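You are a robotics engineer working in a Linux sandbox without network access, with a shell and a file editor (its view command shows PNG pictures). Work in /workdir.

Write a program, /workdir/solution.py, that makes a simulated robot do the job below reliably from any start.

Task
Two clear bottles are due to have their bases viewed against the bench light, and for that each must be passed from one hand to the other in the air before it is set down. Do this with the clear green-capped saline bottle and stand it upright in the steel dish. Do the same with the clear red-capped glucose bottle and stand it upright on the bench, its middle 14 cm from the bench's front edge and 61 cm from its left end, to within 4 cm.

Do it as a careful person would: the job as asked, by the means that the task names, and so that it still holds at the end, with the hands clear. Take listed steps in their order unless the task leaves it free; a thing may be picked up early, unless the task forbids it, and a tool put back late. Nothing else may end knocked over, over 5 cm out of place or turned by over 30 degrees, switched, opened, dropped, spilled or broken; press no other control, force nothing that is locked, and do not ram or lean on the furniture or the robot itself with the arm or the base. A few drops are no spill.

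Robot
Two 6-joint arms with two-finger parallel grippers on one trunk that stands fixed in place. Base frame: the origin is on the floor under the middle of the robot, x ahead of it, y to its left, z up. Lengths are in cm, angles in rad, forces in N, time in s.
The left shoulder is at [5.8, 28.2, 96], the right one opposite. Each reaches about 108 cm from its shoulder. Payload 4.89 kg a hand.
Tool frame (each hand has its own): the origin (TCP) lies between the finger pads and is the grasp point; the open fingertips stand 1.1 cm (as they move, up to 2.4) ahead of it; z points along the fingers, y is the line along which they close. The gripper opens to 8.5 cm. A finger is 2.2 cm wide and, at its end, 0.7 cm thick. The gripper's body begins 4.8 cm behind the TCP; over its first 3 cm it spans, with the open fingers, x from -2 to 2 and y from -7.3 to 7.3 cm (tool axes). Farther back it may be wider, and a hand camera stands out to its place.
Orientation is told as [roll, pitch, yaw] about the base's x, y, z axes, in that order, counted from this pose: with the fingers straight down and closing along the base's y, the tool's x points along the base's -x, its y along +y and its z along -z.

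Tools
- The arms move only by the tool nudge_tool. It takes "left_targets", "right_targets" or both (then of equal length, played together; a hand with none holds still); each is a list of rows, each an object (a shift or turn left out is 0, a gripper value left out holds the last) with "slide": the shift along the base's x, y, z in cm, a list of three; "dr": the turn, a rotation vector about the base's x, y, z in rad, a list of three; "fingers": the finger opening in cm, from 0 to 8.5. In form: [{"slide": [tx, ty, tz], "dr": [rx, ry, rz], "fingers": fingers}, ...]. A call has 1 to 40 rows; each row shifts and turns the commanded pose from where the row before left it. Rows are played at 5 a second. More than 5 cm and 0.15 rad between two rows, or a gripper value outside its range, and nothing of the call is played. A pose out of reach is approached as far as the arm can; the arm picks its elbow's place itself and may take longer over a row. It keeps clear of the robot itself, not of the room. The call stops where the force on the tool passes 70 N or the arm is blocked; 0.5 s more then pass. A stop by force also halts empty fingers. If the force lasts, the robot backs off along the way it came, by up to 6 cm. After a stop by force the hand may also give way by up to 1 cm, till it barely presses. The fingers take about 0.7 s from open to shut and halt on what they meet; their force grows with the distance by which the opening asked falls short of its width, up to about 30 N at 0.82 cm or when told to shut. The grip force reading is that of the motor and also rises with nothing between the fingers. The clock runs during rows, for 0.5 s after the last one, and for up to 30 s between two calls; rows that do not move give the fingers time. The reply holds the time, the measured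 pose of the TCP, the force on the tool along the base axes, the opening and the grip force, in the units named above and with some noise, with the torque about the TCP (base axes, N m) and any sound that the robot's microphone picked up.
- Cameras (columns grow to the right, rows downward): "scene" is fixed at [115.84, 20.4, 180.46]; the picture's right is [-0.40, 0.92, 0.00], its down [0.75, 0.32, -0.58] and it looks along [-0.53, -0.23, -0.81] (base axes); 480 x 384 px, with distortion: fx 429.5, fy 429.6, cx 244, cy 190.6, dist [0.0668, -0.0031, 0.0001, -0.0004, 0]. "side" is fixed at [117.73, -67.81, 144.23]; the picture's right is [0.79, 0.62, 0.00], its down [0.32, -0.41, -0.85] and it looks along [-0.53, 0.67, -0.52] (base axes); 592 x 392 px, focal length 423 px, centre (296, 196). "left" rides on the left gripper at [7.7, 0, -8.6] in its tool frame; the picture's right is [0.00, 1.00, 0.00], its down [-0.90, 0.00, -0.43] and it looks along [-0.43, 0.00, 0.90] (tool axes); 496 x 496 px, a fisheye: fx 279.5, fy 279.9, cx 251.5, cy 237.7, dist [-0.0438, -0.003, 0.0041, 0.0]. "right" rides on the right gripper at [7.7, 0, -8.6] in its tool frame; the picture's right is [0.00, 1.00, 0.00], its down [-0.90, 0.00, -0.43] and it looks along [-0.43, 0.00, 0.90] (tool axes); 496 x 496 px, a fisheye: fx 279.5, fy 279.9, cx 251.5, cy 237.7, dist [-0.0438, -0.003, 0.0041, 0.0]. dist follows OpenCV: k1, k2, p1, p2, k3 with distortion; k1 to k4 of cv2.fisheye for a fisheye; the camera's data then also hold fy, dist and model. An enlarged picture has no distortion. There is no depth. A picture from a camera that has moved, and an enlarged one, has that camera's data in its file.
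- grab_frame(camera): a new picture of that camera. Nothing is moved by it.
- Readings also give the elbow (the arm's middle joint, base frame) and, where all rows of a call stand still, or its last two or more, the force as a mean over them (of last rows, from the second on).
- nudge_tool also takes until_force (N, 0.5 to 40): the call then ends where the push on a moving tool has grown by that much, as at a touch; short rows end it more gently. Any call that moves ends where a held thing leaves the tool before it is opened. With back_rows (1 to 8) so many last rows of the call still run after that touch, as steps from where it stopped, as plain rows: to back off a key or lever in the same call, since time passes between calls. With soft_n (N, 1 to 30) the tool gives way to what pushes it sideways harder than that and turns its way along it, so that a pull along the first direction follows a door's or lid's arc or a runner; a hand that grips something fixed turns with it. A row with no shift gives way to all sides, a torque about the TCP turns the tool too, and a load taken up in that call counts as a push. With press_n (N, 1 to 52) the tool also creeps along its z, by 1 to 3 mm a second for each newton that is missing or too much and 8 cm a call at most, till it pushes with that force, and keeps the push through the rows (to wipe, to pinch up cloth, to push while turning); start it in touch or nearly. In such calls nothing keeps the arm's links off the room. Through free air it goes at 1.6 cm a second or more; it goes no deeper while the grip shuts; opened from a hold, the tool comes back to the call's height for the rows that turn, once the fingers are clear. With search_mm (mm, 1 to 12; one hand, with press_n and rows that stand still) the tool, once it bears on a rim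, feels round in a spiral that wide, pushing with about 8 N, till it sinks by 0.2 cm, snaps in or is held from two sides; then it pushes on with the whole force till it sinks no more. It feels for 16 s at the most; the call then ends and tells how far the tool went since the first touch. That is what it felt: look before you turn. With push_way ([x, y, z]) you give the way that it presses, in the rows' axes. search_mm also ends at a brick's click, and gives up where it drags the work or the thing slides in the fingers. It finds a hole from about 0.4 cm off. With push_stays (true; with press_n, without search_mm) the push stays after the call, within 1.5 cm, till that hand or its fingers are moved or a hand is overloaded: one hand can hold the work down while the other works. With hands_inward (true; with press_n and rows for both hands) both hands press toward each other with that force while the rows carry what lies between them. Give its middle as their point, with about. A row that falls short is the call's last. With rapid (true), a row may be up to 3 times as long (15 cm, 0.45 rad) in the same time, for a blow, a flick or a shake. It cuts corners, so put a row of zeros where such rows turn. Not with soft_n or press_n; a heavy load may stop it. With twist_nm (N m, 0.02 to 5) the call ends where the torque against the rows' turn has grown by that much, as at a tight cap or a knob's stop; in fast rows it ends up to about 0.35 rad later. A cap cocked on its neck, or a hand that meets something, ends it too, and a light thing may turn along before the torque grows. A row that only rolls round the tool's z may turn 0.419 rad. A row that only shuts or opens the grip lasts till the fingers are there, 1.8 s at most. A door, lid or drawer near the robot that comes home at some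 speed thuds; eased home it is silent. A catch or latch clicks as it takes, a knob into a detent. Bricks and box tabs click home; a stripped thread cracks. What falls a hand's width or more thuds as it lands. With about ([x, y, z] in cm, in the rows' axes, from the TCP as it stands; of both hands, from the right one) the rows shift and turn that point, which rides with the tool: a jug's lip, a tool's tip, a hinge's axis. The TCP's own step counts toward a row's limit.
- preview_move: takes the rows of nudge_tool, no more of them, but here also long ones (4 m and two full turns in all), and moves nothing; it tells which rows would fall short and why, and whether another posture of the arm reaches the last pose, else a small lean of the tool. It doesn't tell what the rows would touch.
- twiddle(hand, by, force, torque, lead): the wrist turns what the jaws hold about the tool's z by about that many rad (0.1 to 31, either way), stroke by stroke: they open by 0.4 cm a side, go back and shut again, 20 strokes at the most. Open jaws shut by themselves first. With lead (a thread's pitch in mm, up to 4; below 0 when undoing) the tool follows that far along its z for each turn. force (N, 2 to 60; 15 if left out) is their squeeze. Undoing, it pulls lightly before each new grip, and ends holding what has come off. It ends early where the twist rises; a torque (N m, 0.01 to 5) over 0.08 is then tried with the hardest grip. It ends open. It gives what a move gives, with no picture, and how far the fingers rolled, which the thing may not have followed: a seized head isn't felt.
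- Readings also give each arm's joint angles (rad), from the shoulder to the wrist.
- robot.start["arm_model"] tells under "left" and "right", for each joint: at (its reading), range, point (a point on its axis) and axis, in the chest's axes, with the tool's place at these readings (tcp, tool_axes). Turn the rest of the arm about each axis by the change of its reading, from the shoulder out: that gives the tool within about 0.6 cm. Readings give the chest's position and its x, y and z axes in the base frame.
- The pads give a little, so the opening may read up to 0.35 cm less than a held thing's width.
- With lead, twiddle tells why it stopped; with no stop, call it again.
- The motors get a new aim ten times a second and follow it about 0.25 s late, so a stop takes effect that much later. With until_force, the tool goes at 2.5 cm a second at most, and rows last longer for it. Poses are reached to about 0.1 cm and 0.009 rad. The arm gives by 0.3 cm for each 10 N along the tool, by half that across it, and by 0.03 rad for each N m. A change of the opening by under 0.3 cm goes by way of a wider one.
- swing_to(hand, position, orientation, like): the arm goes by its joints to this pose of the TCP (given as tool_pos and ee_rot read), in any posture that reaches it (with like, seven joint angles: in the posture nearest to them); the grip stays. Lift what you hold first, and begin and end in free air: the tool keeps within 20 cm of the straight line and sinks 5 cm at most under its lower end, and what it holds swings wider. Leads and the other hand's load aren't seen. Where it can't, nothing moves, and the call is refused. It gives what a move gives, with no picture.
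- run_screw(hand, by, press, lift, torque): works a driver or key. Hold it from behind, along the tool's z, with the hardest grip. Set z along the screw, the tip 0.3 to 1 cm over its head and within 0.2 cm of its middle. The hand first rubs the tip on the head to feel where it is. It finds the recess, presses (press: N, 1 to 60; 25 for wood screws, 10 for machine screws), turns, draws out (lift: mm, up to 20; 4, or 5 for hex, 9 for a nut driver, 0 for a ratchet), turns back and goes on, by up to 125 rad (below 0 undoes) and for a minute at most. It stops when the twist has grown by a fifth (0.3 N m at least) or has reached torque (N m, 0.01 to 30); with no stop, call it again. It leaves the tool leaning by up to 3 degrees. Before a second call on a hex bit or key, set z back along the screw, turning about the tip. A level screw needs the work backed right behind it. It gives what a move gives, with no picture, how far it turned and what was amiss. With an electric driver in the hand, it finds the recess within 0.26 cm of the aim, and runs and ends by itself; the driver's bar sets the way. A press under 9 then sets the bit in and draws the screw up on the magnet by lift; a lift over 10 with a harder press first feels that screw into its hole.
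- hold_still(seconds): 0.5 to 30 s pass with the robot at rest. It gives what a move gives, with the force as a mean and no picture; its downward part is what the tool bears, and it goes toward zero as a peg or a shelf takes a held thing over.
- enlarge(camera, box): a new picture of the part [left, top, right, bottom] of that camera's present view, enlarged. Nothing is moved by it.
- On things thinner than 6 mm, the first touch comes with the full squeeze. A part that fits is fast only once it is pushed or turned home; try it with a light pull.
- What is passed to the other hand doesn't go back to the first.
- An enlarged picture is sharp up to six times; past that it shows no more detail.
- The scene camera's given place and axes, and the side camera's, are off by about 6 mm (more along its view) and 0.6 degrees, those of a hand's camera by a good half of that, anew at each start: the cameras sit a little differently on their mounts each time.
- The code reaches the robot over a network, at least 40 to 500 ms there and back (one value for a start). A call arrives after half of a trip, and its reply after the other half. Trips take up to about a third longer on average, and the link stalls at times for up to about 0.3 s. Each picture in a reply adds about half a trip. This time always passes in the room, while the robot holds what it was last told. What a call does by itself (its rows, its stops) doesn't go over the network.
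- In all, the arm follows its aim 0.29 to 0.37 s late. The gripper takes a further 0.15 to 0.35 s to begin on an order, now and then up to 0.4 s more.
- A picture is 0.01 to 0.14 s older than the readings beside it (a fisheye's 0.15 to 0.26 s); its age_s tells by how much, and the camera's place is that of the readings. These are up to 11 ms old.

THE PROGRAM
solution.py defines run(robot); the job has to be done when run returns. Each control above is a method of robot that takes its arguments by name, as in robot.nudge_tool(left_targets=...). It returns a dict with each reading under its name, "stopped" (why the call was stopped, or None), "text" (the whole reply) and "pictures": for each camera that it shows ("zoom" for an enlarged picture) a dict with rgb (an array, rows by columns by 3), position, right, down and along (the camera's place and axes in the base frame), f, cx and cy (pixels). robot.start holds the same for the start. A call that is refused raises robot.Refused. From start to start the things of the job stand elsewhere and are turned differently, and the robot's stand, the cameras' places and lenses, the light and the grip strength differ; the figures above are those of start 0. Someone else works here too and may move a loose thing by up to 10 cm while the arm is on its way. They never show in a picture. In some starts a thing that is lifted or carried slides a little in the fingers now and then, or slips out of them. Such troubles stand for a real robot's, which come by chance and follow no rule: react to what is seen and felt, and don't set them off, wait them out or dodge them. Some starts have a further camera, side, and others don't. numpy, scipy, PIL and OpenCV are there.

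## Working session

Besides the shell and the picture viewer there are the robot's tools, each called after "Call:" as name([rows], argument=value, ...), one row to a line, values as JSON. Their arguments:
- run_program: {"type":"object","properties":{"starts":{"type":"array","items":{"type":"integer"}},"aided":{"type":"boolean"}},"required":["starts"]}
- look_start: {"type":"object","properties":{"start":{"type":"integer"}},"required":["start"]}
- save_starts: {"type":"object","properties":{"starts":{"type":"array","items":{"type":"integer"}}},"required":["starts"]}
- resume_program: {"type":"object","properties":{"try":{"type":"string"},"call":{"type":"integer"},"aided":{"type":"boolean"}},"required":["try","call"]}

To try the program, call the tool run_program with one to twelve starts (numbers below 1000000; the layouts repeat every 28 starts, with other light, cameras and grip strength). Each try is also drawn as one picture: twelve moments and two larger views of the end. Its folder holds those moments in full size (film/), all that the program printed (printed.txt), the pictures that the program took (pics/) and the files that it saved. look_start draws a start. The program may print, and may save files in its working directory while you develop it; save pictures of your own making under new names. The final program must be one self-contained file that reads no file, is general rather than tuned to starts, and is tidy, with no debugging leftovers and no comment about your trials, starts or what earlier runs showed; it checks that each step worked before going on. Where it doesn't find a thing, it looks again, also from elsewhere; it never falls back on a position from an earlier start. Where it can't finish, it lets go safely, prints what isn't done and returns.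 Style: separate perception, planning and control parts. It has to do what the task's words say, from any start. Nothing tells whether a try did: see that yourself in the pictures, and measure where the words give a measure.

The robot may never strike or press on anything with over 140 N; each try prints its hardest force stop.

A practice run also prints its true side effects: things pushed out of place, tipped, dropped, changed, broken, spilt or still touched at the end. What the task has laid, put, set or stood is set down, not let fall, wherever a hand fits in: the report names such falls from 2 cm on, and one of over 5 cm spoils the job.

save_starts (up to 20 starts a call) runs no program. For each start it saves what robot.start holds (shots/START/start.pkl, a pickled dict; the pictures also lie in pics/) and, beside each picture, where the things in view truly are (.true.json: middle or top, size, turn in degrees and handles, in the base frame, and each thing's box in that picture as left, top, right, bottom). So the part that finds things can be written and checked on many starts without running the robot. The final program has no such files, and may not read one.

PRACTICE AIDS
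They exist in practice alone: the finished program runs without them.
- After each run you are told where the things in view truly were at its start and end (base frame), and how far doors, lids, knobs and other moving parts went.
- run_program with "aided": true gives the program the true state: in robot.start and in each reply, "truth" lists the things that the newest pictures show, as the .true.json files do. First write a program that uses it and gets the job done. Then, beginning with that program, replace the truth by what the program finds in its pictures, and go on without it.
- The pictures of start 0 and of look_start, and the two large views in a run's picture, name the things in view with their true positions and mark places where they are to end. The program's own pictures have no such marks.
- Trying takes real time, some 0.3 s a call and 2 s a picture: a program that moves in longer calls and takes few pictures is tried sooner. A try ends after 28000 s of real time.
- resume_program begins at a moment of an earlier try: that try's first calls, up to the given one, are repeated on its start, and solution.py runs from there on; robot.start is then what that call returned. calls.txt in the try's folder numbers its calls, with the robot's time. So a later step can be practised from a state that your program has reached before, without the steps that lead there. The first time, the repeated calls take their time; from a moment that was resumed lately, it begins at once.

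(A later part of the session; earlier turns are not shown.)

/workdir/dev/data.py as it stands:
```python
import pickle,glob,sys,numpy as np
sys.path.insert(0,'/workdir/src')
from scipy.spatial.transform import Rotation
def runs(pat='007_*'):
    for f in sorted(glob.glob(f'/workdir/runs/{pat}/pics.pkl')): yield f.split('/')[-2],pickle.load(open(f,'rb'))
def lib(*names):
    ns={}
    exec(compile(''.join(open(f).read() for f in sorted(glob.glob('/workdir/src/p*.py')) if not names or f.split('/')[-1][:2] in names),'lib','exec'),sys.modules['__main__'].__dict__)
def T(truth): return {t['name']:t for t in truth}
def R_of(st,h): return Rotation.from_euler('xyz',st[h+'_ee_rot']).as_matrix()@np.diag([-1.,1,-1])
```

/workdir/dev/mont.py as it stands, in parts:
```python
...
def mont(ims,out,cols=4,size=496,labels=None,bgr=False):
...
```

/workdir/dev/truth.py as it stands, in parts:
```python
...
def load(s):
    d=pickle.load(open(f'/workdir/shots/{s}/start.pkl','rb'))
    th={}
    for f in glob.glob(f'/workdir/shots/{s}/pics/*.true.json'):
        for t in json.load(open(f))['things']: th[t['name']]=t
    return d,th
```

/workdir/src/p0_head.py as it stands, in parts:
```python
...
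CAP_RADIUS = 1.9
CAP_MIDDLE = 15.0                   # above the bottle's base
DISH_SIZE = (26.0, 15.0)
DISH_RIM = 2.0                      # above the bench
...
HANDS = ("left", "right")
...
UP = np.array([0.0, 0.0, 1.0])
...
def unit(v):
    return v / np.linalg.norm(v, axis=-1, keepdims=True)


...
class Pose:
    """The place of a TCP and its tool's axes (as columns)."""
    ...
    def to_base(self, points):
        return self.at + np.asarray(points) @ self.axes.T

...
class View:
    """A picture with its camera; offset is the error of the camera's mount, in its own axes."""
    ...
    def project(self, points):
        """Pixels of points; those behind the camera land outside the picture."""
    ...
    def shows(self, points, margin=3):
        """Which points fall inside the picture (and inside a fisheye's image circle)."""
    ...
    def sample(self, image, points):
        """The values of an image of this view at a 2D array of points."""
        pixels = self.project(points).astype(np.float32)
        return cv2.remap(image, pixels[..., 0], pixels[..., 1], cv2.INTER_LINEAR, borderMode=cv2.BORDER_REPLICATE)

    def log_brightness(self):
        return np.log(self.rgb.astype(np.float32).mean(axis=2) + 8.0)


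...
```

View /tmp/v/a.png

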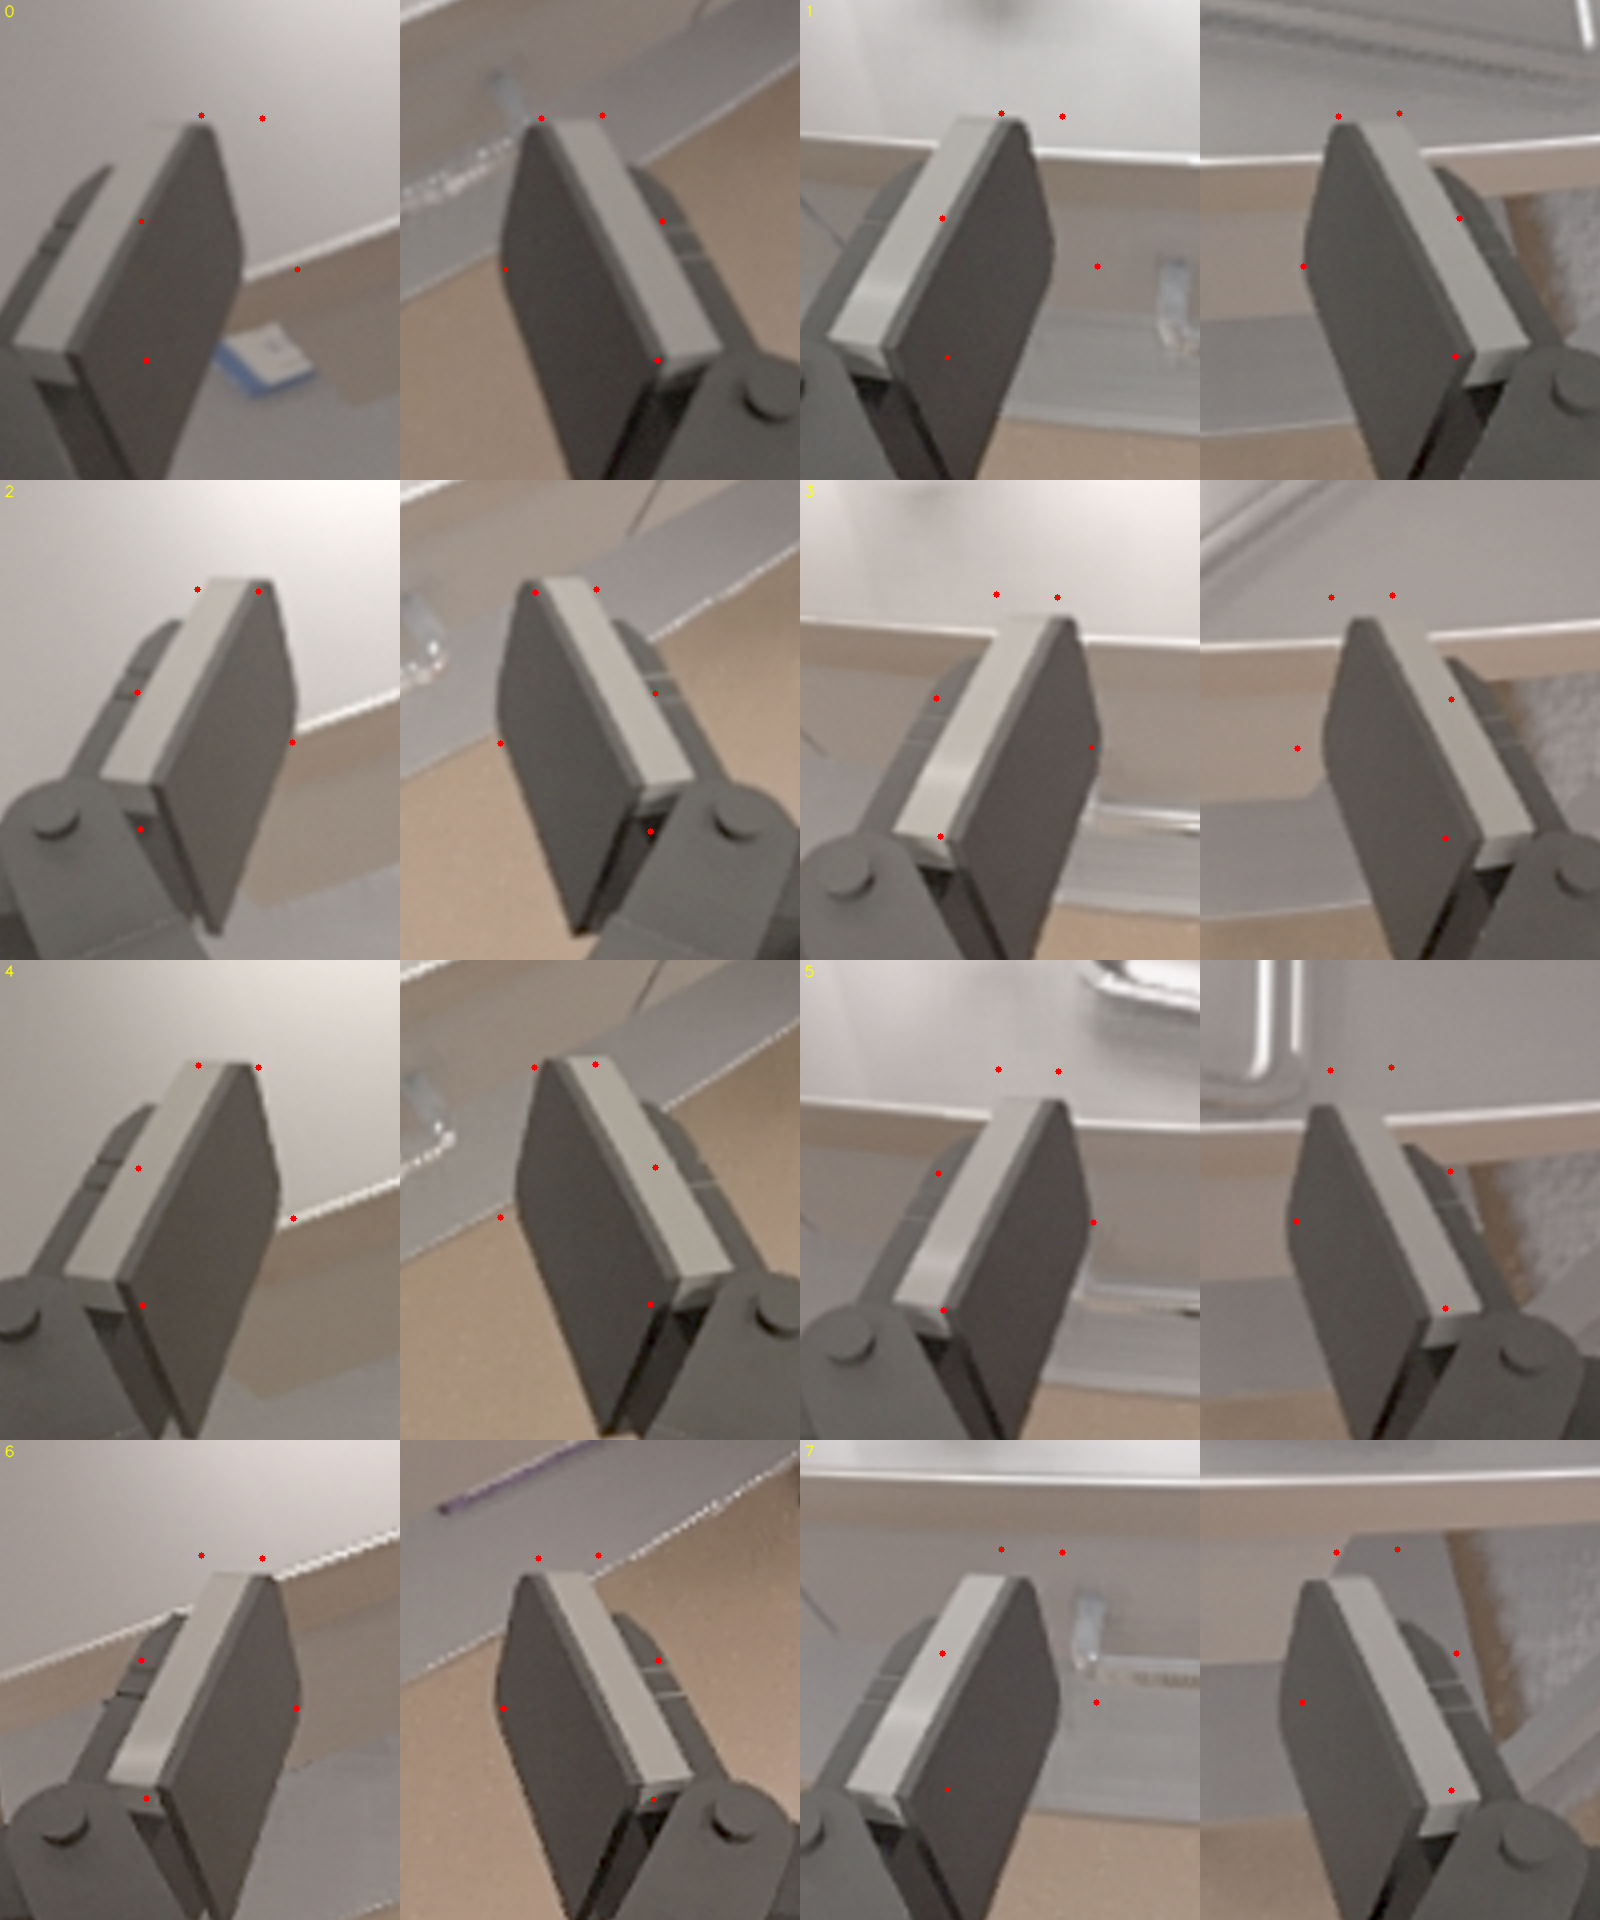

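```bash
cd /workdir; cat > src/p1a_caps.py <<'E'

# ======================================================================================
# Perception
# ======================================================================================

def pad_outline(opening):
    """Pairs of points in the tool frame, just inside and just outside the dark rubber pads."""
    half, tip, gap, rubber = 1.1, 1.1, 0.07, 0.15
    inside, outside = [], []
    for side in (-1.0, 1.0):
        face = side * opening / 2
        for start, end, outward in (
                ((-half, face, -2.0), (-half, face, 0.8), (-1.0, 0.0, 0.0)),
                ((-0.8, face, tip), (0.8, face, tip), (0.0, 0.0, 1.6)),
                ((half, face + side * rubber, -2.3), (half, face + side * rubber, 0.8), (0.0, side, 0.0))):
            edge = np.linspace(start, end, 12)
            inside.append(edge - gap * np.array(outward))
            outside.append(edge + gap * np.array(outward))
    return np.vstack(inside), np.vstack(outside)


def mount_offset(shots):
    """How far a hand's camera sits off its nominal place, from (picture, pose) pairs of the open hand."""
    picture, pose = shots[0]
    view = View(picture)
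    brightness = np.mean([View(p).log_brightness() for p, _ in shots], axis=0)
    inside, outside = (pose.to_base(points) for points in pad_outline(FULLY_OPEN))

    def contrast(offsets, image):
        shifts = (np.atleast_2d(offsets) @ view.axes)[:, None]
        step = view.sample(image, outside - shifts) - view.sample(image, inside - shifts)
        return np.tanh(step / 0.8).mean(axis=1)

    best = np.zeros(3)
    for reach, step, blur in ((1.2, 0.1, 1.5), (0.16, 0.02, 0.5)):
        axis = np.arange(-reach, reach + step / 2, step)
        offsets = best + np.array(list(itertools.product(axis, repeat=3)))
        best = offsets[np.argmax(contrast(offsets, cv2.GaussianBlur(brightness, (0, 0), blur)))]
    return best


def colour_strength(rgb, colour):
    """Near 1 on a cap of this colour, near 0 on steel, wood and floor."""
    r, g, b = cv2.GaussianBlur(rgb.astype(np.float32), (0, 0), 0.6).transpose(2, 0, 1)
    if colour == "green":
        return (g - np.maximum(r, b)) / (g + 10.0) / 0.35
    return (r - g - 1.5 * np.abs(g - b)) / (r + 10.0) / 0.45


def coloured_outlines(view, colour):
    """The outlines, to a fraction of a pixel, of the patches of one colour."""
    strength = colour_strength(view.rgb, colour)
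    labels, _ = ndimage.label(ndimage.binary_opening(strength > 0.5, np.ones((3, 3))))
    outlines = []
    for label, box in enumerate(ndimage.find_objects(labels), start=1):
        top, left = max(box[0].start - 4, 0), max(box[1].start - 4, 0)
        window = np.s_[top:box[0].stop + 4, left:box[1].stop + 4]
        patch = labels[window] == label
        if patch.sum() < 30:
            continue
        zoom = 4
        near = np.where(ndimage.binary_dilation(patch, iterations=2), strength[window], 0.0)
        fine = cv2.resize(near, None, fx=zoom, fy=zoom, interpolation=cv2.INTER_LINEAR)
        mask = fine > 0.5 * np.median(strength[window][patch])
        contours, _ = cv2.findContours(mask.astype(np.uint8), cv2.RETR_EXTERNAL, cv2.CHAIN_APPROX_SIMPLE)
        outline = max(contours, key=cv2.contourArea)[:, 0]
        outlines.append((outline + 0.5) / zoom - 0.5 + (left, top))
    return outlines
E
cat > /tmp/m3.py <<'E'
import sys,time; sys.path.insert(0,'dev')
from data import *; from mont import mont
lib('p0','p1')
np.set_printoptions(precision=2,suppress=True)
def shot(P,k,h):
    pic,tr,st=P[k]; return pic,Pose(np.array(st[h+'_tool_pos']),R_of(st,h))
out={}
for n,P in runs():
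  for h in HANDS:
    ks=['home_'+h]+[k for k in P if k.endswith('_'+h) and ('_pre' in k or 'fin' in k)]
    t=time.time()
    O=np.array([mount_offset([shot(P,k,h)]) for k in ks])
    s0=P['start']; o0=mount_offset([(s0['pictures'][h],Pose(np.array(s0[h+'_tool_pos']),R_of(s0,h)))])
    o=mount_offset([shot(P,k,h) for k in ks]); out[n,h]=o
    print(n,h,o,np.abs(O-o).max(0),o0-o,round((time.time()-t)/(len(ks)+2),2))
pickle.dump(out,open('/tmp/offs.pkl','wb'))
E
python3 /tmp/m3.py
```

```text
007_start1 left [0.36 0.22 0.66] [0.02 0.06 0.08] [-0.06 -0.08  0.04] 0.36
007_start1 right [0.26 0.22 0.62] [0.04 0.   0.06] [-0.08 -0.02  0.  ] 0.34
007_start10 left [ 0.    0.24 -0.38] [0.02 0.04 0.04] [0.02 0.02 0.06] 0.36
007_start10 right [-0.22 -0.02  0.16] [0.04 0.02 0.1 ] [ 0.1  -0.08  0.02] 0.27
007_start11 left [0.   0.3  0.36] [0.06 0.04 0.04] [0.  0.1 0. ] 0.27
007_start11 right [ 0.08 -0.2  -0.32] [0.04 0.04 0.06] [0.06 0.04 0.  ] 0.28
007_start12 left [ 0.02 -0.06 -0.4 ] [0.04 0.08 0.02] [-0.06 -0.08 -0.02] 0.35
007_start12 right [ 0.38 -0.1   0.18] [0.04 0.02 0.1 ] [-0.04  0.04 -0.08] 0.33
007_start13 left [0.36 0.12 0.04] [0.02 0.04 0.02] [ 0.   -0.06  0.04] 0.36
007_start13 right [0.1  0.26 0.38] [0.02 0.06 0.02] [-0.04 -0.04  0.02] 0.31
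007_start14 left [-0.14  0.14 -0.02] [0.04 0.02 0.04] [-0.02  0.02  0.04] 0.31
007_start14 right [ 0.08 -0.1  -0.26] [0.04 0.02 0.06] [0.04 0.   0.04] 0.35
007_start16 left [-0.22  0.   -0.02] [0.04 0.06 0.06] [-0.02 -0.1  -0.06] 0.32
007_start16 right [-0.12  0.28  1.26] [0.06 0.04 0.06] [-0.08  0.02  0.04] 0.34
007_start18 left [-0.02  0.   -0.6 ] [0.06 0.02 0.06] [0.14 0.06 0.  ] 0.33
007_start18 right [ 0.02  0.04 -0.58] [0.04 0.06 0.08] [ 0.12 -0.06  0.06] 0.35
007_start21 left [-0.04  0.24  0.34] [0.02 0.02 0.04] [0.04 0.   0.1 ] 0.36
007_start21 right [-0.28 -0.08  0.72] [0.04 0.02 0.04] [ 0.04 -0.06 -0.02] 0.39
007_start25 left [ 0.  -0.3 -0.6] [0.48 1.06 1.96] [0.08 0.1  0.06] 0.34
007_start25 right [0.24 0.12 0.28] [0.02 0.02 0.08] [ 0.06  0.   -0.08] 0.33
007_start6 left [ 0.22  0.2  -0.24] [0.02 0.04 0.06] [-0.08  0.06  0.02] 0.31
007_start6 right [-0.08  0.12  0.06] [0.06 0.08 0.08] [0.04 0.08 0.  ] 0.34
007_start9 left [-0.18 -0.12  0.6 ] [0.06 0.06 0.04] [0.08 0.04 0.02] 0.37
007_start9 right [0.16 0.   0.2 ] [0.04 0.04 0.1 ] [0.1 0.  0. ] 0.37
```

```bash
cd /workdir; python3 - <<'E'
import re
s=open('src/p1a_caps.py').read()
s=s.replace('''    for reach, step, blur in ((1.2, 0.1, 1.5), (0.16, 0.02, 0.5)):
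        axis = np.arange(-reach, reach + step / 2, step)
        offsets = best + np.array(list(itertools.product(axis, repeat=3)))
''','''    for reach, step, blur in ((1.2, 0.1, 1.5), (0.16, 0.02, 0.5)):
        axis = np.arange(-reach, reach + step / 2, step)
        offsets = best + np.array(list(itertools.product(axis, axis, 1.8 * axis)))
''')
open('src/p1a_caps.py','w').write(s)
E
cat > /tmp/m4.py <<'E'
import sys,time; sys.path.insert(0,'dev')
from data import *; from mont import mont
lib('p0','p1')
np.set_printoptions(precision=2,suppress=True,linewidth=200)
offs=pickle.load(open('/tmp/offs.pkl','rb'))
ims=[];L=[]
for n,P in list(runs())[:3]:
  for k in P:
    if k[:3] not in('sal','glu') or k.split('_')[1] not in('pre','pre2','grip','rpre','rel','end'): continue
    h=k.split('_')[-1]; pic,tr,st=P[k]; v=View(pic,offs[n,h]); col={'sal':'green','glu':'red'}[k[:3]]
    t=T(tr)[{'sal':'saline bottle','glu':'glucose bottle'}[k[:3]]]; c=np.array(t['centre'])
    a=np.linspace(0,6.283,60); ring=np.c_[np.cos(a),np.sin(a),0*a]*1.9
    ctr=v.project(c+[0,0,7]); r=np.linalg.norm(v.project(c+[0,0,7]+1.9*v.axes[0])-ctr)*1.6
    z=320/(2*r); M=np.array([[z,0,160-z*ctr[0]],[0,z,160-z*ctr[1]]])
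    im=cv2.warpAffine(v.rgb,M,(320,320),flags=cv2.INTER_CUBIC)
    for o in coloured_outlines(v,col): cv2.polylines(im,[np.round((o-ctr)*z+160).astype(np.int32)],True,(255,255,0),1)
    for hh in (8,6):
        for p in v.project(c+ring+[0,0,hh]): cv2.circle(im,tuple(np.round((p-ctr)*z+160).astype(int)),1,(0,0,255),-1)
    ims.append(im);L.append(k)
mont(ims,'/tmp/v/a.png',6,320,L)
E
python3 /tmp/m4.py
```

```text
(no output)
```

View /tmp/v/a.png

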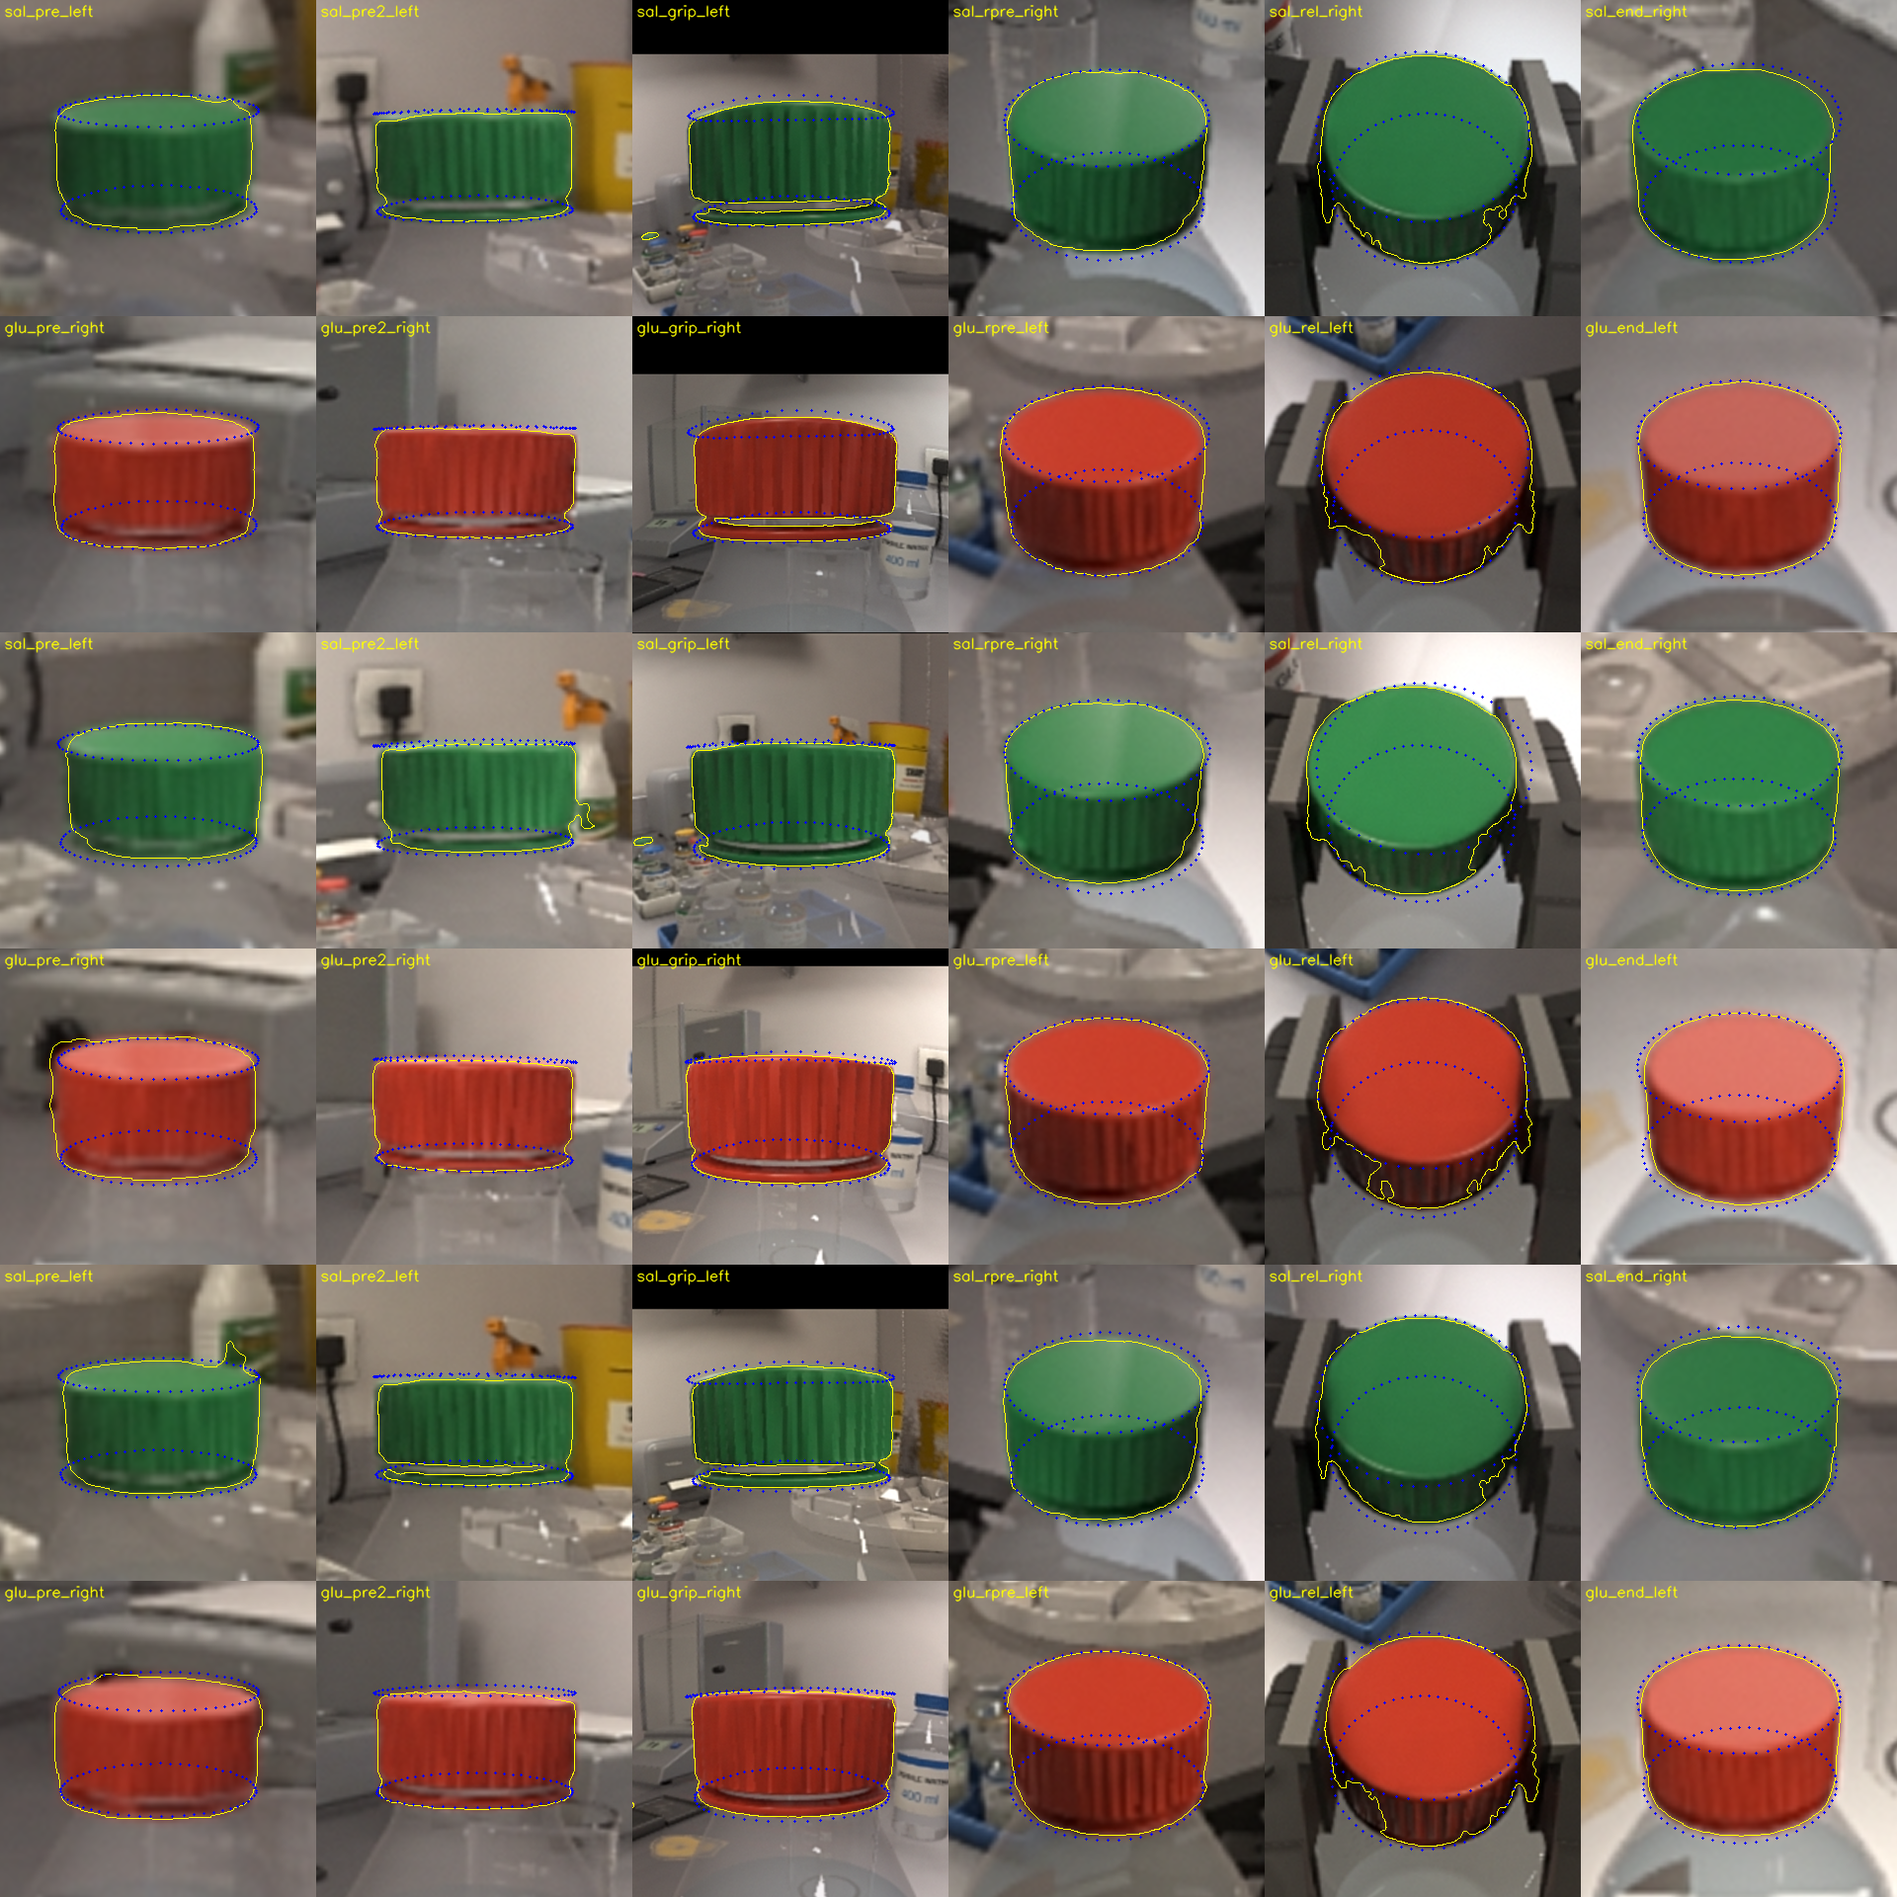

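```bash
cd /workdir; python3 - <<'E'
s=open('src/p1a_caps.py').read()
s=s[:s.index('def coloured_outlines')]
s+='''def coloured_outlines(view, colour):
    """Outlines, to a fraction of a pixel, of the patches of one colour, without their thin offshoots."""
    strength = colour_strength(view.rgb, colour)
    labels, _ = ndimage.label(ndimage.binary_opening(strength > 0.5, np.ones((3, 3))))
    outlines = []
    for label, box in enumerate(ndimage.find_objects(labels), start=1):
        top, left = max(box[0].start - 4, 0), max(box[1].start - 4, 0)
        window = np.s_[top:box[0].stop + 4, left:box[1].stop + 4]
        patch = labels[window] == label
        if patch.sum() < 30:
            continue
        zoom = int(np.clip(240 / max(patch.shape), 1, 4))
        near = np.where(ndimage.binary_dilation(patch, iterations=2), strength[window], 0.0)
        fine = cv2.resize(near, None, fx=zoom, fy=zoom, interpolation=cv2.INTER_LINEAR)
        mask = ndimage.binary_fill_holes(fine > 0.5 * np.median(strength[window][patch]))
        depth = ndimage.distance_transform_edt(np.pad(mask, 1))[1:-1, 1:-1]
        cores, count = ndimage.label(depth > 0.55 * depth.max())
        for core in range(1, count + 1):
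            body = mask & (ndimage.distance_transform_edt(cores != core) < 0.8 * depth.max())
            contours, _ = cv2.findContours(body.astype(np.uint8), cv2.RETR_EXTERNAL, cv2.CHAIN_APPROX_NONE)
            outline = max(contours, key=len)[:, 0]
            outlines.append((outline[::max(1, len(outline) // 60)] + 0.5) / zoom - 0.5 + (left, top))
    return outlines


@dataclass
class Sighting:
    """A place and the inverse of its covariance."""
    at: np.ndarray
    weight: np.ndarray

    @staticmethod
    def near(at, sigma):
        """A guess that is good to sigma along x, y and z."""
        return Sighting(np.asarray(at, float), np.diag(1.0 / np.broadcast_to(sigma, 3) ** 2))

    def gap(self, other):
        """By how many standard deviations two sightings differ."""
        d = self.at - other.at
        return float(np.sqrt(d @ np.linalg.solve(np.linalg.inv(self.weight) + np.linalg.inv(other.weight), d)))

    def merged(self, other):
        weight = self.weight + other.weight
        return Sighting(np.linalg.solve(weight, self.weight @ self.at + other.weight @ other.at), weight)


def cap_surface(axis):
    """Points on the rims of a cap, from its middle."""
    across = unit(np.cross(axis, np.eye(3)[np.argmin(np.abs(axis))]))
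    angles = np.linspace(0, 2 * np.pi, 40, endpoint=False)
    ring = np.outer(np.cos(angles), across) + np.outer(np.sin(angles), np.cross(axis, across))
    return np.vstack([radius * ring + height * axis for radius, height in CAP_PROFILE])


def fit_cap(view, outline, axis):
    """The cap whose silhouette fits an outline, and the share of the outline that it explains."""
    rays = view.rays(outline)
    along = unit(rays.mean(axis=0))
    first = unit(np.cross(along, view.axes[1]))
    angles = np.linspace(0, 2 * np.pi, 48, endpoint=False)
    sides = np.outer(np.cos(angles), first) + np.outer(np.sin(angles), np.cross(along, first))
    seen = (rays / (rays @ along)[:, None]) @ sides.T
    size = np.median(seen.max(axis=0))
    surface = cap_surface(axis)

    def outside(middle):
        points = surface + middle
        return (seen - ((points / (points @ along)[:, None]) @ sides.T).max(axis=0)).max(axis=1) / size

    noise = max(0.03, 0.5 / view.focal[0] / size)
    middle = along * CAP_RADIUS / size
    for scale in (3 * noise, noise):
        middle = least_squares(outside, middle, loss="cauchy", f_scale=scale, max_nfev=20).x
    distance = np.linalg.norm(middle)
    across_error = 0.12 + 0.006 * distance if view.fisheye else 0.6 + 0.01 * distance
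    along_error = across_error + distance * (0.012 + 0.45 / view.focal[0] / size)
    lengthwise = np.outer(middle, middle) / distance ** 2
    weight = lengthwise / along_error ** 2 + (np.eye(3) - lengthwise) / across_error ** 2
    return Sighting(view.position + middle, weight), float(np.mean(np.abs(outside(middle)) < 2.5 * noise))


def cap_sightings(view, colour, axis=UP):
    """Everything in a picture that looks like a cap of this colour."""
    fits = (fit_cap(view, outline, axis) for outline in coloured_outlines(view, colour))
    return [sighting for sighting, share in fits if share > 0.6]
'''
open('src/p1a_caps.py','w').write(s)
s=open('src/p0_head.py').read()
s=s.replace("DISH_SIZE =","CAP_PROFILE = ((1.75, 0.98), (1.87, 0.85), (1.87, -0.6), (1.75, -0.95))     # radius, height over its middle\nDISH_SIZE =")
open('src/p0_head.py','w').write(s)
E
cat > /tmp/m5.py <<'E'
import sys,time; sys.path.insert(0,'dev')
from data import *; from mont import mont
lib('p0','p1')
np.set_printoptions(precision=2,suppress=True,linewidth=200)
offs=pickle.load(open('/tmp/offs.pkl','rb'))
from collections import defaultdict
E=defaultdict(list);F=defaultdict(list);tt=[]
for n,P in runs():
  for k in P:
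    if k in('start','lost') or k[0]=='b': continue
    h=k.split('_')[-1]; pic,tr,st=P[k]; v=View(pic,offs[n,h]) if h in HANDS else View(pic)
    for pre,col,nm in (('sal','green','saline bottle'),('glu','red','glucose bottle')):
        if k[:3] in('sal','glu') and k[:3]!=pre: continue
        if nm not in T(tr): continue
        t=T(tr)[nm]; c=np.array(t['centre'])+[0,0,7]
        if not v.shows(c): continue
        t0=time.time();fits=[fit_cap(v,o,UP) for o in coloured_outlines(v,col)];tt.append(time.time()-t0)
        ph=k.split('_')[1] if k[:3] in('sal','glu') else k
        tru=Sighting.near(c,0.1); g=[s.gap(tru) for s,_ in fits]
        if not g or min(g)>4: print('MISS',n,k,col,np.round(sorted(g)[:2],1)); continue
        i=int(np.argmin(g)); s,sh=fits[i]; d=unit(c-v.position); e=s.at-c; r=unit(np.cross(d,UP))
        E[ph,col].append([e@r,e@np.cross(r,d),e@d,g[i],sh])
        for j,(s2,sh2) in enumerate(fits):
            if j!=i and sh2>0.5 and abs(s2.at[2]-105)<8 and 55<s2.at[0]<105 and abs(s2.at[1])<60: F[ph,col].append((n[4:],s2.at.round(0).tolist(),round(sh2,2)))
for k,v in sorted(E.items()):
    v=np.array(v); print(k,len(v),'mean',v[:,:3].mean(0),'sd',v[:,:3].std(0),'max',np.abs(v[:,:4]).max(0),'share',v[:,4].min().round(2),np.median(v[:,4]).round(2))
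for k,v in F.items(): print(k,v)
print(np.mean(tt),np.max(tt))
E
python3 /tmp/m5.py
```

```text
('at', 'green') 12 mean [ 0.04 -0.02  0.29] sd [0.08 0.06 0.24] max [0.2  0.11 0.65 2.04] share 0.69 0.98
('at', 'red') 12 mean [-0.06  0.02  0.28] sd [0.09 0.09 0.33] max [0.28 0.28 1.09 3.91] share 0.74 0.99
('end', 'green') 12 mean [-0.04  0.   -0.22] sd [0.06 0.05 0.13] max [0.12 0.1  0.41 0.65] share 1.0 1.0
('end', 'red') 11 mean [-0.01  0.03 -0.52] sd [0.06 0.04 0.12] max [0.09 0.09 0.69 0.88] share 1.0 1.0
('fin_left', 'green') 11 mean [-0.22  0.27  2.57] sd [0.13 0.33 3.63] max [ 0.39  0.96 12.56  1.47] share 0.99 1.0
('fin_left', 'red') 12 mean [-0.02  0.07 -0.54] sd [0.06 0.09 0.32] max [0.16 0.23 0.96 0.75] share 0.73 1.0
('fin_right', 'green') 12 mean [-0.06 -0.03  0.34] sd [0.1  0.1  0.34] max [0.23 0.25 1.05 0.95] share 0.98 1.0
('grip', 'green') 12 mean [ 0.06 -0.03  0.34] sd [0.08 0.07 0.25] max [0.21 0.13 0.71 2.31] share 0.71 0.86
('grip', 'red') 12 mean [-0.04 -0.02  0.16] sd [0.08 0.08 0.32] max [0.28 0.2  1.08 3.76] share 0.72 1.0
('home_left', 'green') 12 mean [-0.14  0.16  4.63] sd [0.1  0.19 2.91] max [ 0.26  0.6  11.54  1.77] share 1.0 1.0
('home_left', 'red') 12 mean [-0.06  0.05 -0.88] sd [0.08 0.12 0.6 ] max [0.16 0.34 2.05 0.89] share 1.0 1.0
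('home_right', 'green') 12 mean [ 0.01 -0.01  2.2 ] sd [0.13 0.13 0.76] max [0.2  0.3  3.55 1.46] share 1.0 1.0
('home_right', 'red') 10 mean [ 0.03  0.14 -3.79] sd [0.16 0.2  0.55] max [0.29 0.56 4.81 1.83] share 1.0 1.0
('home_scene', 'green') 12 mean [0.24 0.13 3.36] sd [0.83 0.88 2.18] max [1.65 1.65 6.92 1.42] share 1.0 1.0
('home_scene', 'red') 12 mean [ 0.17  0.07 -1.55] sd [0.71 0.94 1.5 ] max [1.13 1.77 4.04 1.17] share 0.85 1.0
('mid_glu', 'green') 12 mean [0.46 0.11 7.23] sd [0.96 0.73 5.89] max [ 2.16  1.24 21.25  2.51] share 0.68 1.0
('mid_glu', 'red') 12 mean [ 0.29  0.24 -0.66] sd [0.75 1.01 4.82] max [ 1.6   2.03 12.68  2.44] share 0.64 1.0
('mid_sal', 'green') 12 mean [0.24 0.47 7.02] sd [0.8  0.84 6.86] max [ 1.27  1.43 20.97  2.11] share 0.54 0.85
('mid_sal', 'red') 12 mean [ 0.18  0.08 -1.  ] sd [0.72 0.95 1.34] max [1.16 1.78 3.64 1.16] share 0.87 1.0
('over', 'green') 12 mean [-0.03  0.06 -0.18] sd [0.05 0.05 0.08] max [0.11 0.12 0.33 0.86] share 0.73 0.83
('over', 'red') 12 mean [-0.04  0.   -0.22] sd [0.08 0.07 0.05] max [0.14 0.15 0.29 1.15] share 0.75 0.88
('pre', 'green') 12 mean [-0.01  0.05  0.28] sd [0.07 0.07 0.35] max [0.14 0.15 1.18 1.04] share 0.9 1.0
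('pre', 'red') 12 mean [-0.05  0.03 -0.75] sd [0.05 0.08 0.16] max [0.16 0.2  0.96 1.18] share 0.97 1.0
('pre2', 'green') 12 mean [0.07 0.   1.05] sd [0.08 0.06 0.59] max [0.23 0.11 2.06 3.02] share 0.63 0.74
('pre2', 'red') 12 mean [-0.02 -0.04  0.09] sd [0.04 0.06 0.27] max [0.14 0.13 0.98 1.78] share 0.73 1.0
('rel', 'green') 12 mean [-0.06  0.05 -0.11] sd [0.07 0.04 0.08] max [0.22 0.13 0.3  1.08] share 0.79 0.85
('rel', 'red') 12 mean [ 0.    0.05 -0.28] sd [0.06 0.07 0.06] max [0.13 0.17 0.38 1.05] share 0.8 0.82
('rin', 'green') 12 mean [-0.07  0.03 -0.07] sd [0.06 0.04 0.06] max [0.16 0.1  0.25 0.82] share 0.89 0.92
('rin', 'red') 12 mean [ 0.04  0.05 -0.21] sd [0.04 0.06 0.05] max [0.12 0.13 0.35 0.96] share 0.82 0.92
('rpre', 'green') 12 mean [-0.08  0.04  0.09] sd [0.05 0.03 0.12] max [0.17 0.07 0.28 0.71] share 0.97 1.0
('rpre', 'red') 12 mean [-0.03  0.01 -0.49] sd [0.07 0.07 0.11] max [0.18 0.14 0.69 1.26] share 1.0 1.0
('home_left', 'red') [('start1', [71.0, 20.0, 106.0], 0.57), ('start11', [69.0, 26.0, 108.0], 0.56), ('start12', [64.0, 28.0, 111.0], 0.53), ('start14', [69.0, 24.0, 108.0], 0.55), ('start16', [59.0, 31.0, 111.0], 0.53), ('start18', [69.0, 30.0, 110.0], 0.55), ('start21', [70.0, 25.0, 107.0], 0.55), ('start25', [64.0, 30.0, 111.0], 0.53), ('start6', [65.0, 27.0, 109.0], 0.53), ('start9', [68.0, 31.0, 111.0], 0.54)]
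('home_right', 'red') [('start1', [65.0, -7.0, 110.0], 0.57), ('start12', [67.0, -2.0, 108.0], 0.56), ('start18', [68.0, -2.0, 111.0], 0.59), ('start21', [66.0, -4.0, 110.0], 0.57), ('start25', [68.0, -0.0, 108.0], 0.58), ('start9', [69.0, -1.0, 110.0], 0.56)]
('grip', 'green') [('start1', [99.0, -4.0, 103.0], 0.53), ('start10', [76.0, -2.0, 103.0], 0.53), ('start11', [99.0, -1.0, 103.0], 0.54), ('start12', [101.0, -0.0, 104.0], 0.55), ('start13', [78.0, -9.0, 103.0], 0.51), ('start14', [99.0, 1.0, 104.0], 0.53), ('start16', [91.0, 5.0, 104.0], 0.56), ('start18', [102.0, 5.0, 104.0], 0.54), ('start18', [79.0, 2.0, 103.0], 0.53), ('start21', [102.0, -1.0, 104.0], 0.55), ('start25', [98.0, -1.0, 104.0], 0.54), ('start25', [74.0, -5.0, 103.0], 0.52), ('start6', [96.0, 1.0, 104.0], 0.54), ('start6', [71.0, -3.0, 103.0], 0.52), ('start9', [102.0, 4.0, 104.0], 0.55), ('start9', [79.0, -1.0, 102.0], 0.51)]
('rpre', 'green') [('start1', [99.0, -15.0, 112.0], 0.57), ('start10', [104.0, -8.0, 110.0], 0.56), ('start11', [97.0, -11.0, 113.0], 0.53), ('start12', [79.0, -12.0, 112.0], 0.51), ('start16', [101.0, -3.0, 109.0], 0.56), ('start18', [103.0, -5.0, 113.0], 0.56), ('start21', [98.0, -10.0, 112.0], 0.56)]
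('rin', 'green') [('start1', [99.0, -11.0, 113.0], 0.54), ('start10', [99.0, -6.0, 113.0], 0.53), ('start14', [103.0, -6.0, 112.0], 0.55), ('start16', [96.0, -1.0, 112.0], 0.55), ('start25', [102.0, -6.0, 112.0], 0.55)]
('rel', 'green') [('start1', [99.0, -11.0, 113.0], 0.54), ('start10', [99.0, -6.0, 113.0], 0.52), ('start13', [105.0, -11.0, 113.0], 0.52), ('start16', [95.0, -1.0, 112.0], 0.53)]
('pre', 'red') [('start1', [71.0, 4.0, 105.0], 0.53), ('start13', [78.0, 24.0, 101.0], 0.51), ('start16', [61.0, 12.0, 104.0], 0.51), ('start18', [76.0, 13.0, 105.0], 0.54), ('start21', [71.0, 9.0, 105.0], 0.52), ('start6', [67.0, 9.0, 105.0], 0.53), ('start9', [76.0, 13.0, 105.0], 0.52)]
('pre2', 'red') [('start1', [81.0, 30.0, 98.0], 0.55), ('start1', [75.0, 7.0, 103.0], 0.53), ('start10', [81.0, 32.0, 99.0], 0.53), ('start13', [83.0, 26.0, 99.0], 0.54), ('start16', [73.0, 36.0, 99.0], 0.58), ('start16', [64.0, 14.0, 103.0], 0.51), ('start18', [86.0, 38.0, 99.0], 0.55), ('start18', [79.0, 16.0, 103.0], 0.52), ('start21', [75.0, 12.0, 103.0], 0.53), ('start25', [80.0, 32.0, 99.0], 0.51), ('start6', [79.0, 34.0, 99.0], 0.53), ('start9', [89.0, 43.0, 97.0], 0.56)]
('grip', 'red') [('start1', [78.0, 9.0, 102.0], 0.52), ('start12', [76.0, 13.0, 102.0], 0.51), ('start16', [77.0, 41.0, 98.0], 0.58), ('start16', [67.0, 17.0, 102.0], 0.52), ('start18', [89.0, 40.0, 98.0], 0.51), ('start18', [82.0, 18.0, 103.0], 0.52), ('start21', [77.0, 14.0, 102.0], 0.52), ('start25', [77.0, 14.0, 102.0], 0.51), ('start6', [73.0, 15.0, 103.0], 0.53), ('start9', [82.0, 18.0, 103.0], 0.52)]
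('at', 'red') [('start1', [75.0, 5.0, 109.0], 0.52), ('start10', [89.0, 47.0, 98.0], 0.52), ('start11', [89.0, 46.0, 99.0], 0.52), ('start12', [95.0, 50.0, 97.0], 0.54), ('start12', [80.0, 10.0, 110.0], 0.51), ('start13', [94.0, 43.0, 98.0], 0.62), ('start14', [89.0, 47.0, 99.0], 0.53), ('start16', [70.0, 15.0, 109.0], 0.52), ('start18', [80.0, 15.0, 110.0], 0.52), ('start21', [75.0, 10.0, 110.0], 0.52), ('start25', [89.0, 47.0, 98.0], 0.59), ('start25', [75.0, 10.0, 109.0], 0.51), ('start6', [90.0, 47.0, 98.0], 0.53), ('start6', [75.0, 10.0, 110.0], 0.52), ('start9', [80.0, 15.0, 109.0], 0.52)]
('rpre', 'red') [('start1', [75.0, 9.0, 108.0], 0.52), ('start21', [75.0, 14.0, 108.0], 0.51), ('start6', [57.0, -13.0, 112.0], 0.62), ('start6', [74.0, 17.0, 112.0], 0.51)]
('end', 'red') [('start1', [76.0, 28.0, 101.0], 0.55), ('start11', [71.0, 34.0, 108.0], 0.52), ('start12', [75.0, 34.0, 109.0], 0.52), ('start13', [76.0, 29.0, 107.0], 0.51), ('start14', [70.0, 34.0, 108.0], 0.52), ('start16', [66.0, 39.0, 108.0], 0.54), ('start18', [78.0, 39.0, 105.0], 0.52), ('start21', [76.0, 33.0, 101.0], 0.53), ('start6', [72.0, 34.0, 106.0], 0.51), ('start9', [76.0, 39.0, 108.0], 0.51)]
('fin_right', 'green') [('start1', [65.0, -37.0, 109.0], 0.52), ('start10', [63.0, -31.0, 111.0], 0.52), ('start11', [62.0, -28.0, 111.0], 0.51), ('start12', [68.0, -33.0, 110.0], 0.52), ('start16', [60.0, -25.0, 110.0], 0.52), ('start18', [67.0, -32.0, 110.0], 0.51), ('start25', [63.0, -39.0, 110.0], 0.54), ('start6', [63.0, -35.0, 110.0], 0.54), ('start9', [65.0, -25.0, 111.0], 0.53)]
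('home_left', 'green') [('start10', [67.0, 14.0, 108.0], 0.57), ('start18', [69.0, 16.0, 108.0], 0.56), ('start6', [66.0, 9.0, 106.0], 0.58)]
('home_right', 'green') [('start10', [65.0, -14.0, 110.0], 0.54), ('start11', [67.0, -15.0, 109.0], 0.53), ('start16', [62.0, -10.0, 107.0], 0.56), ('start18', [67.0, -12.0, 110.0], 0.54), ('start25', [66.0, -14.0, 109.0], 0.54), ('start6', [63.0, -14.0, 109.0], 0.54), ('start9', [70.0, -12.0, 109.0], 0.55)]
('pre', 'green') [('start10', [91.0, 6.0, 107.0], 0.55), ('start10', [70.0, 2.0, 105.0], 0.52), ('start11', [91.0, 5.0, 106.0], 0.56), ('start14', [93.0, 6.0, 106.0], 0.57), ('start16', [91.0, 11.0, 105.0], 0.57), ('start18', [96.0, 10.0, 106.0], 0.56), ('start18', [72.0, 5.0, 105.0], 0.54), ('start25', [68.0, -1.0, 105.0], 0.52), ('start6', [65.0, 2.0, 105.0], 0.52), ('start9', [94.0, 9.0, 107.0], 0.56)]
('pre2', 'green') [('start10', [94.0, 3.0, 104.0], 0.55), ('start11', [95.0, 2.0, 104.0], 0.55), ('start12', [100.0, 2.0, 104.0], 0.57), ('start14', [95.0, 4.0, 104.0], 0.55), ('start18', [98.0, 7.0, 104.0], 0.54), ('start18', [76.0, 4.0, 103.0], 0.52), ('start21', [98.0, 2.0, 104.0], 0.55), ('start25', [71.0, -3.0, 103.0], 0.53), ('start9', [98.0, 6.0, 104.0], 0.55)]
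('at', 'green') [('start10', [75.0, -4.0, 110.0], 0.52), ('start13', [80.0, -10.0, 110.0], 0.52), ('start18', [80.0, 1.0, 110.0], 0.52), ('start25', [75.0, -5.0, 110.0], 0.52), ('start6', [75.0, -5.0, 110.0], 0.51), ('start9', [80.0, 0.0, 109.0], 0.51)]
('end', 'green') [('start10', [67.0, -31.0, 109.0], 0.52), ('start11', [67.0, -27.0, 109.0], 0.52), ('start12', [75.0, -33.0, 108.0], 0.51), ('start16', [63.0, -22.0, 108.0], 0.52), ('start18', [73.0, -31.0, 109.0], 0.51), ('start25', [70.0, -42.0, 108.0], 0.52), ('start6', [69.0, -36.0, 109.0], 0.52), ('start9', [73.0, -22.0, 109.0], 0.54)]
('over', 'green') [('start11', [97.0, -15.0, 112.0], 0.56), ('start18', [102.0, -17.0, 112.0], 0.55)]
('fin_left', 'red') [('start11', [65.0, 39.0, 110.0], 0.54), ('start12', [67.0, 39.0, 111.0], 0.54), ('start13', [69.0, 35.0, 109.0], 0.52), ('start14', [64.0, 39.0, 111.0], 0.52), ('start16', [62.0, 41.0, 111.0], 0.53), ('start18', [73.0, 58.0, 108.0], 0.51), ('start25', [76.0, 25.0, 102.0], 0.53), ('start9', [68.0, 41.0, 110.0], 0.53)]
('over', 'red') [('start25', [76.0, 25.0, 101.0], 0.56)]
0.05220268407593603 0.13972783088684082
```

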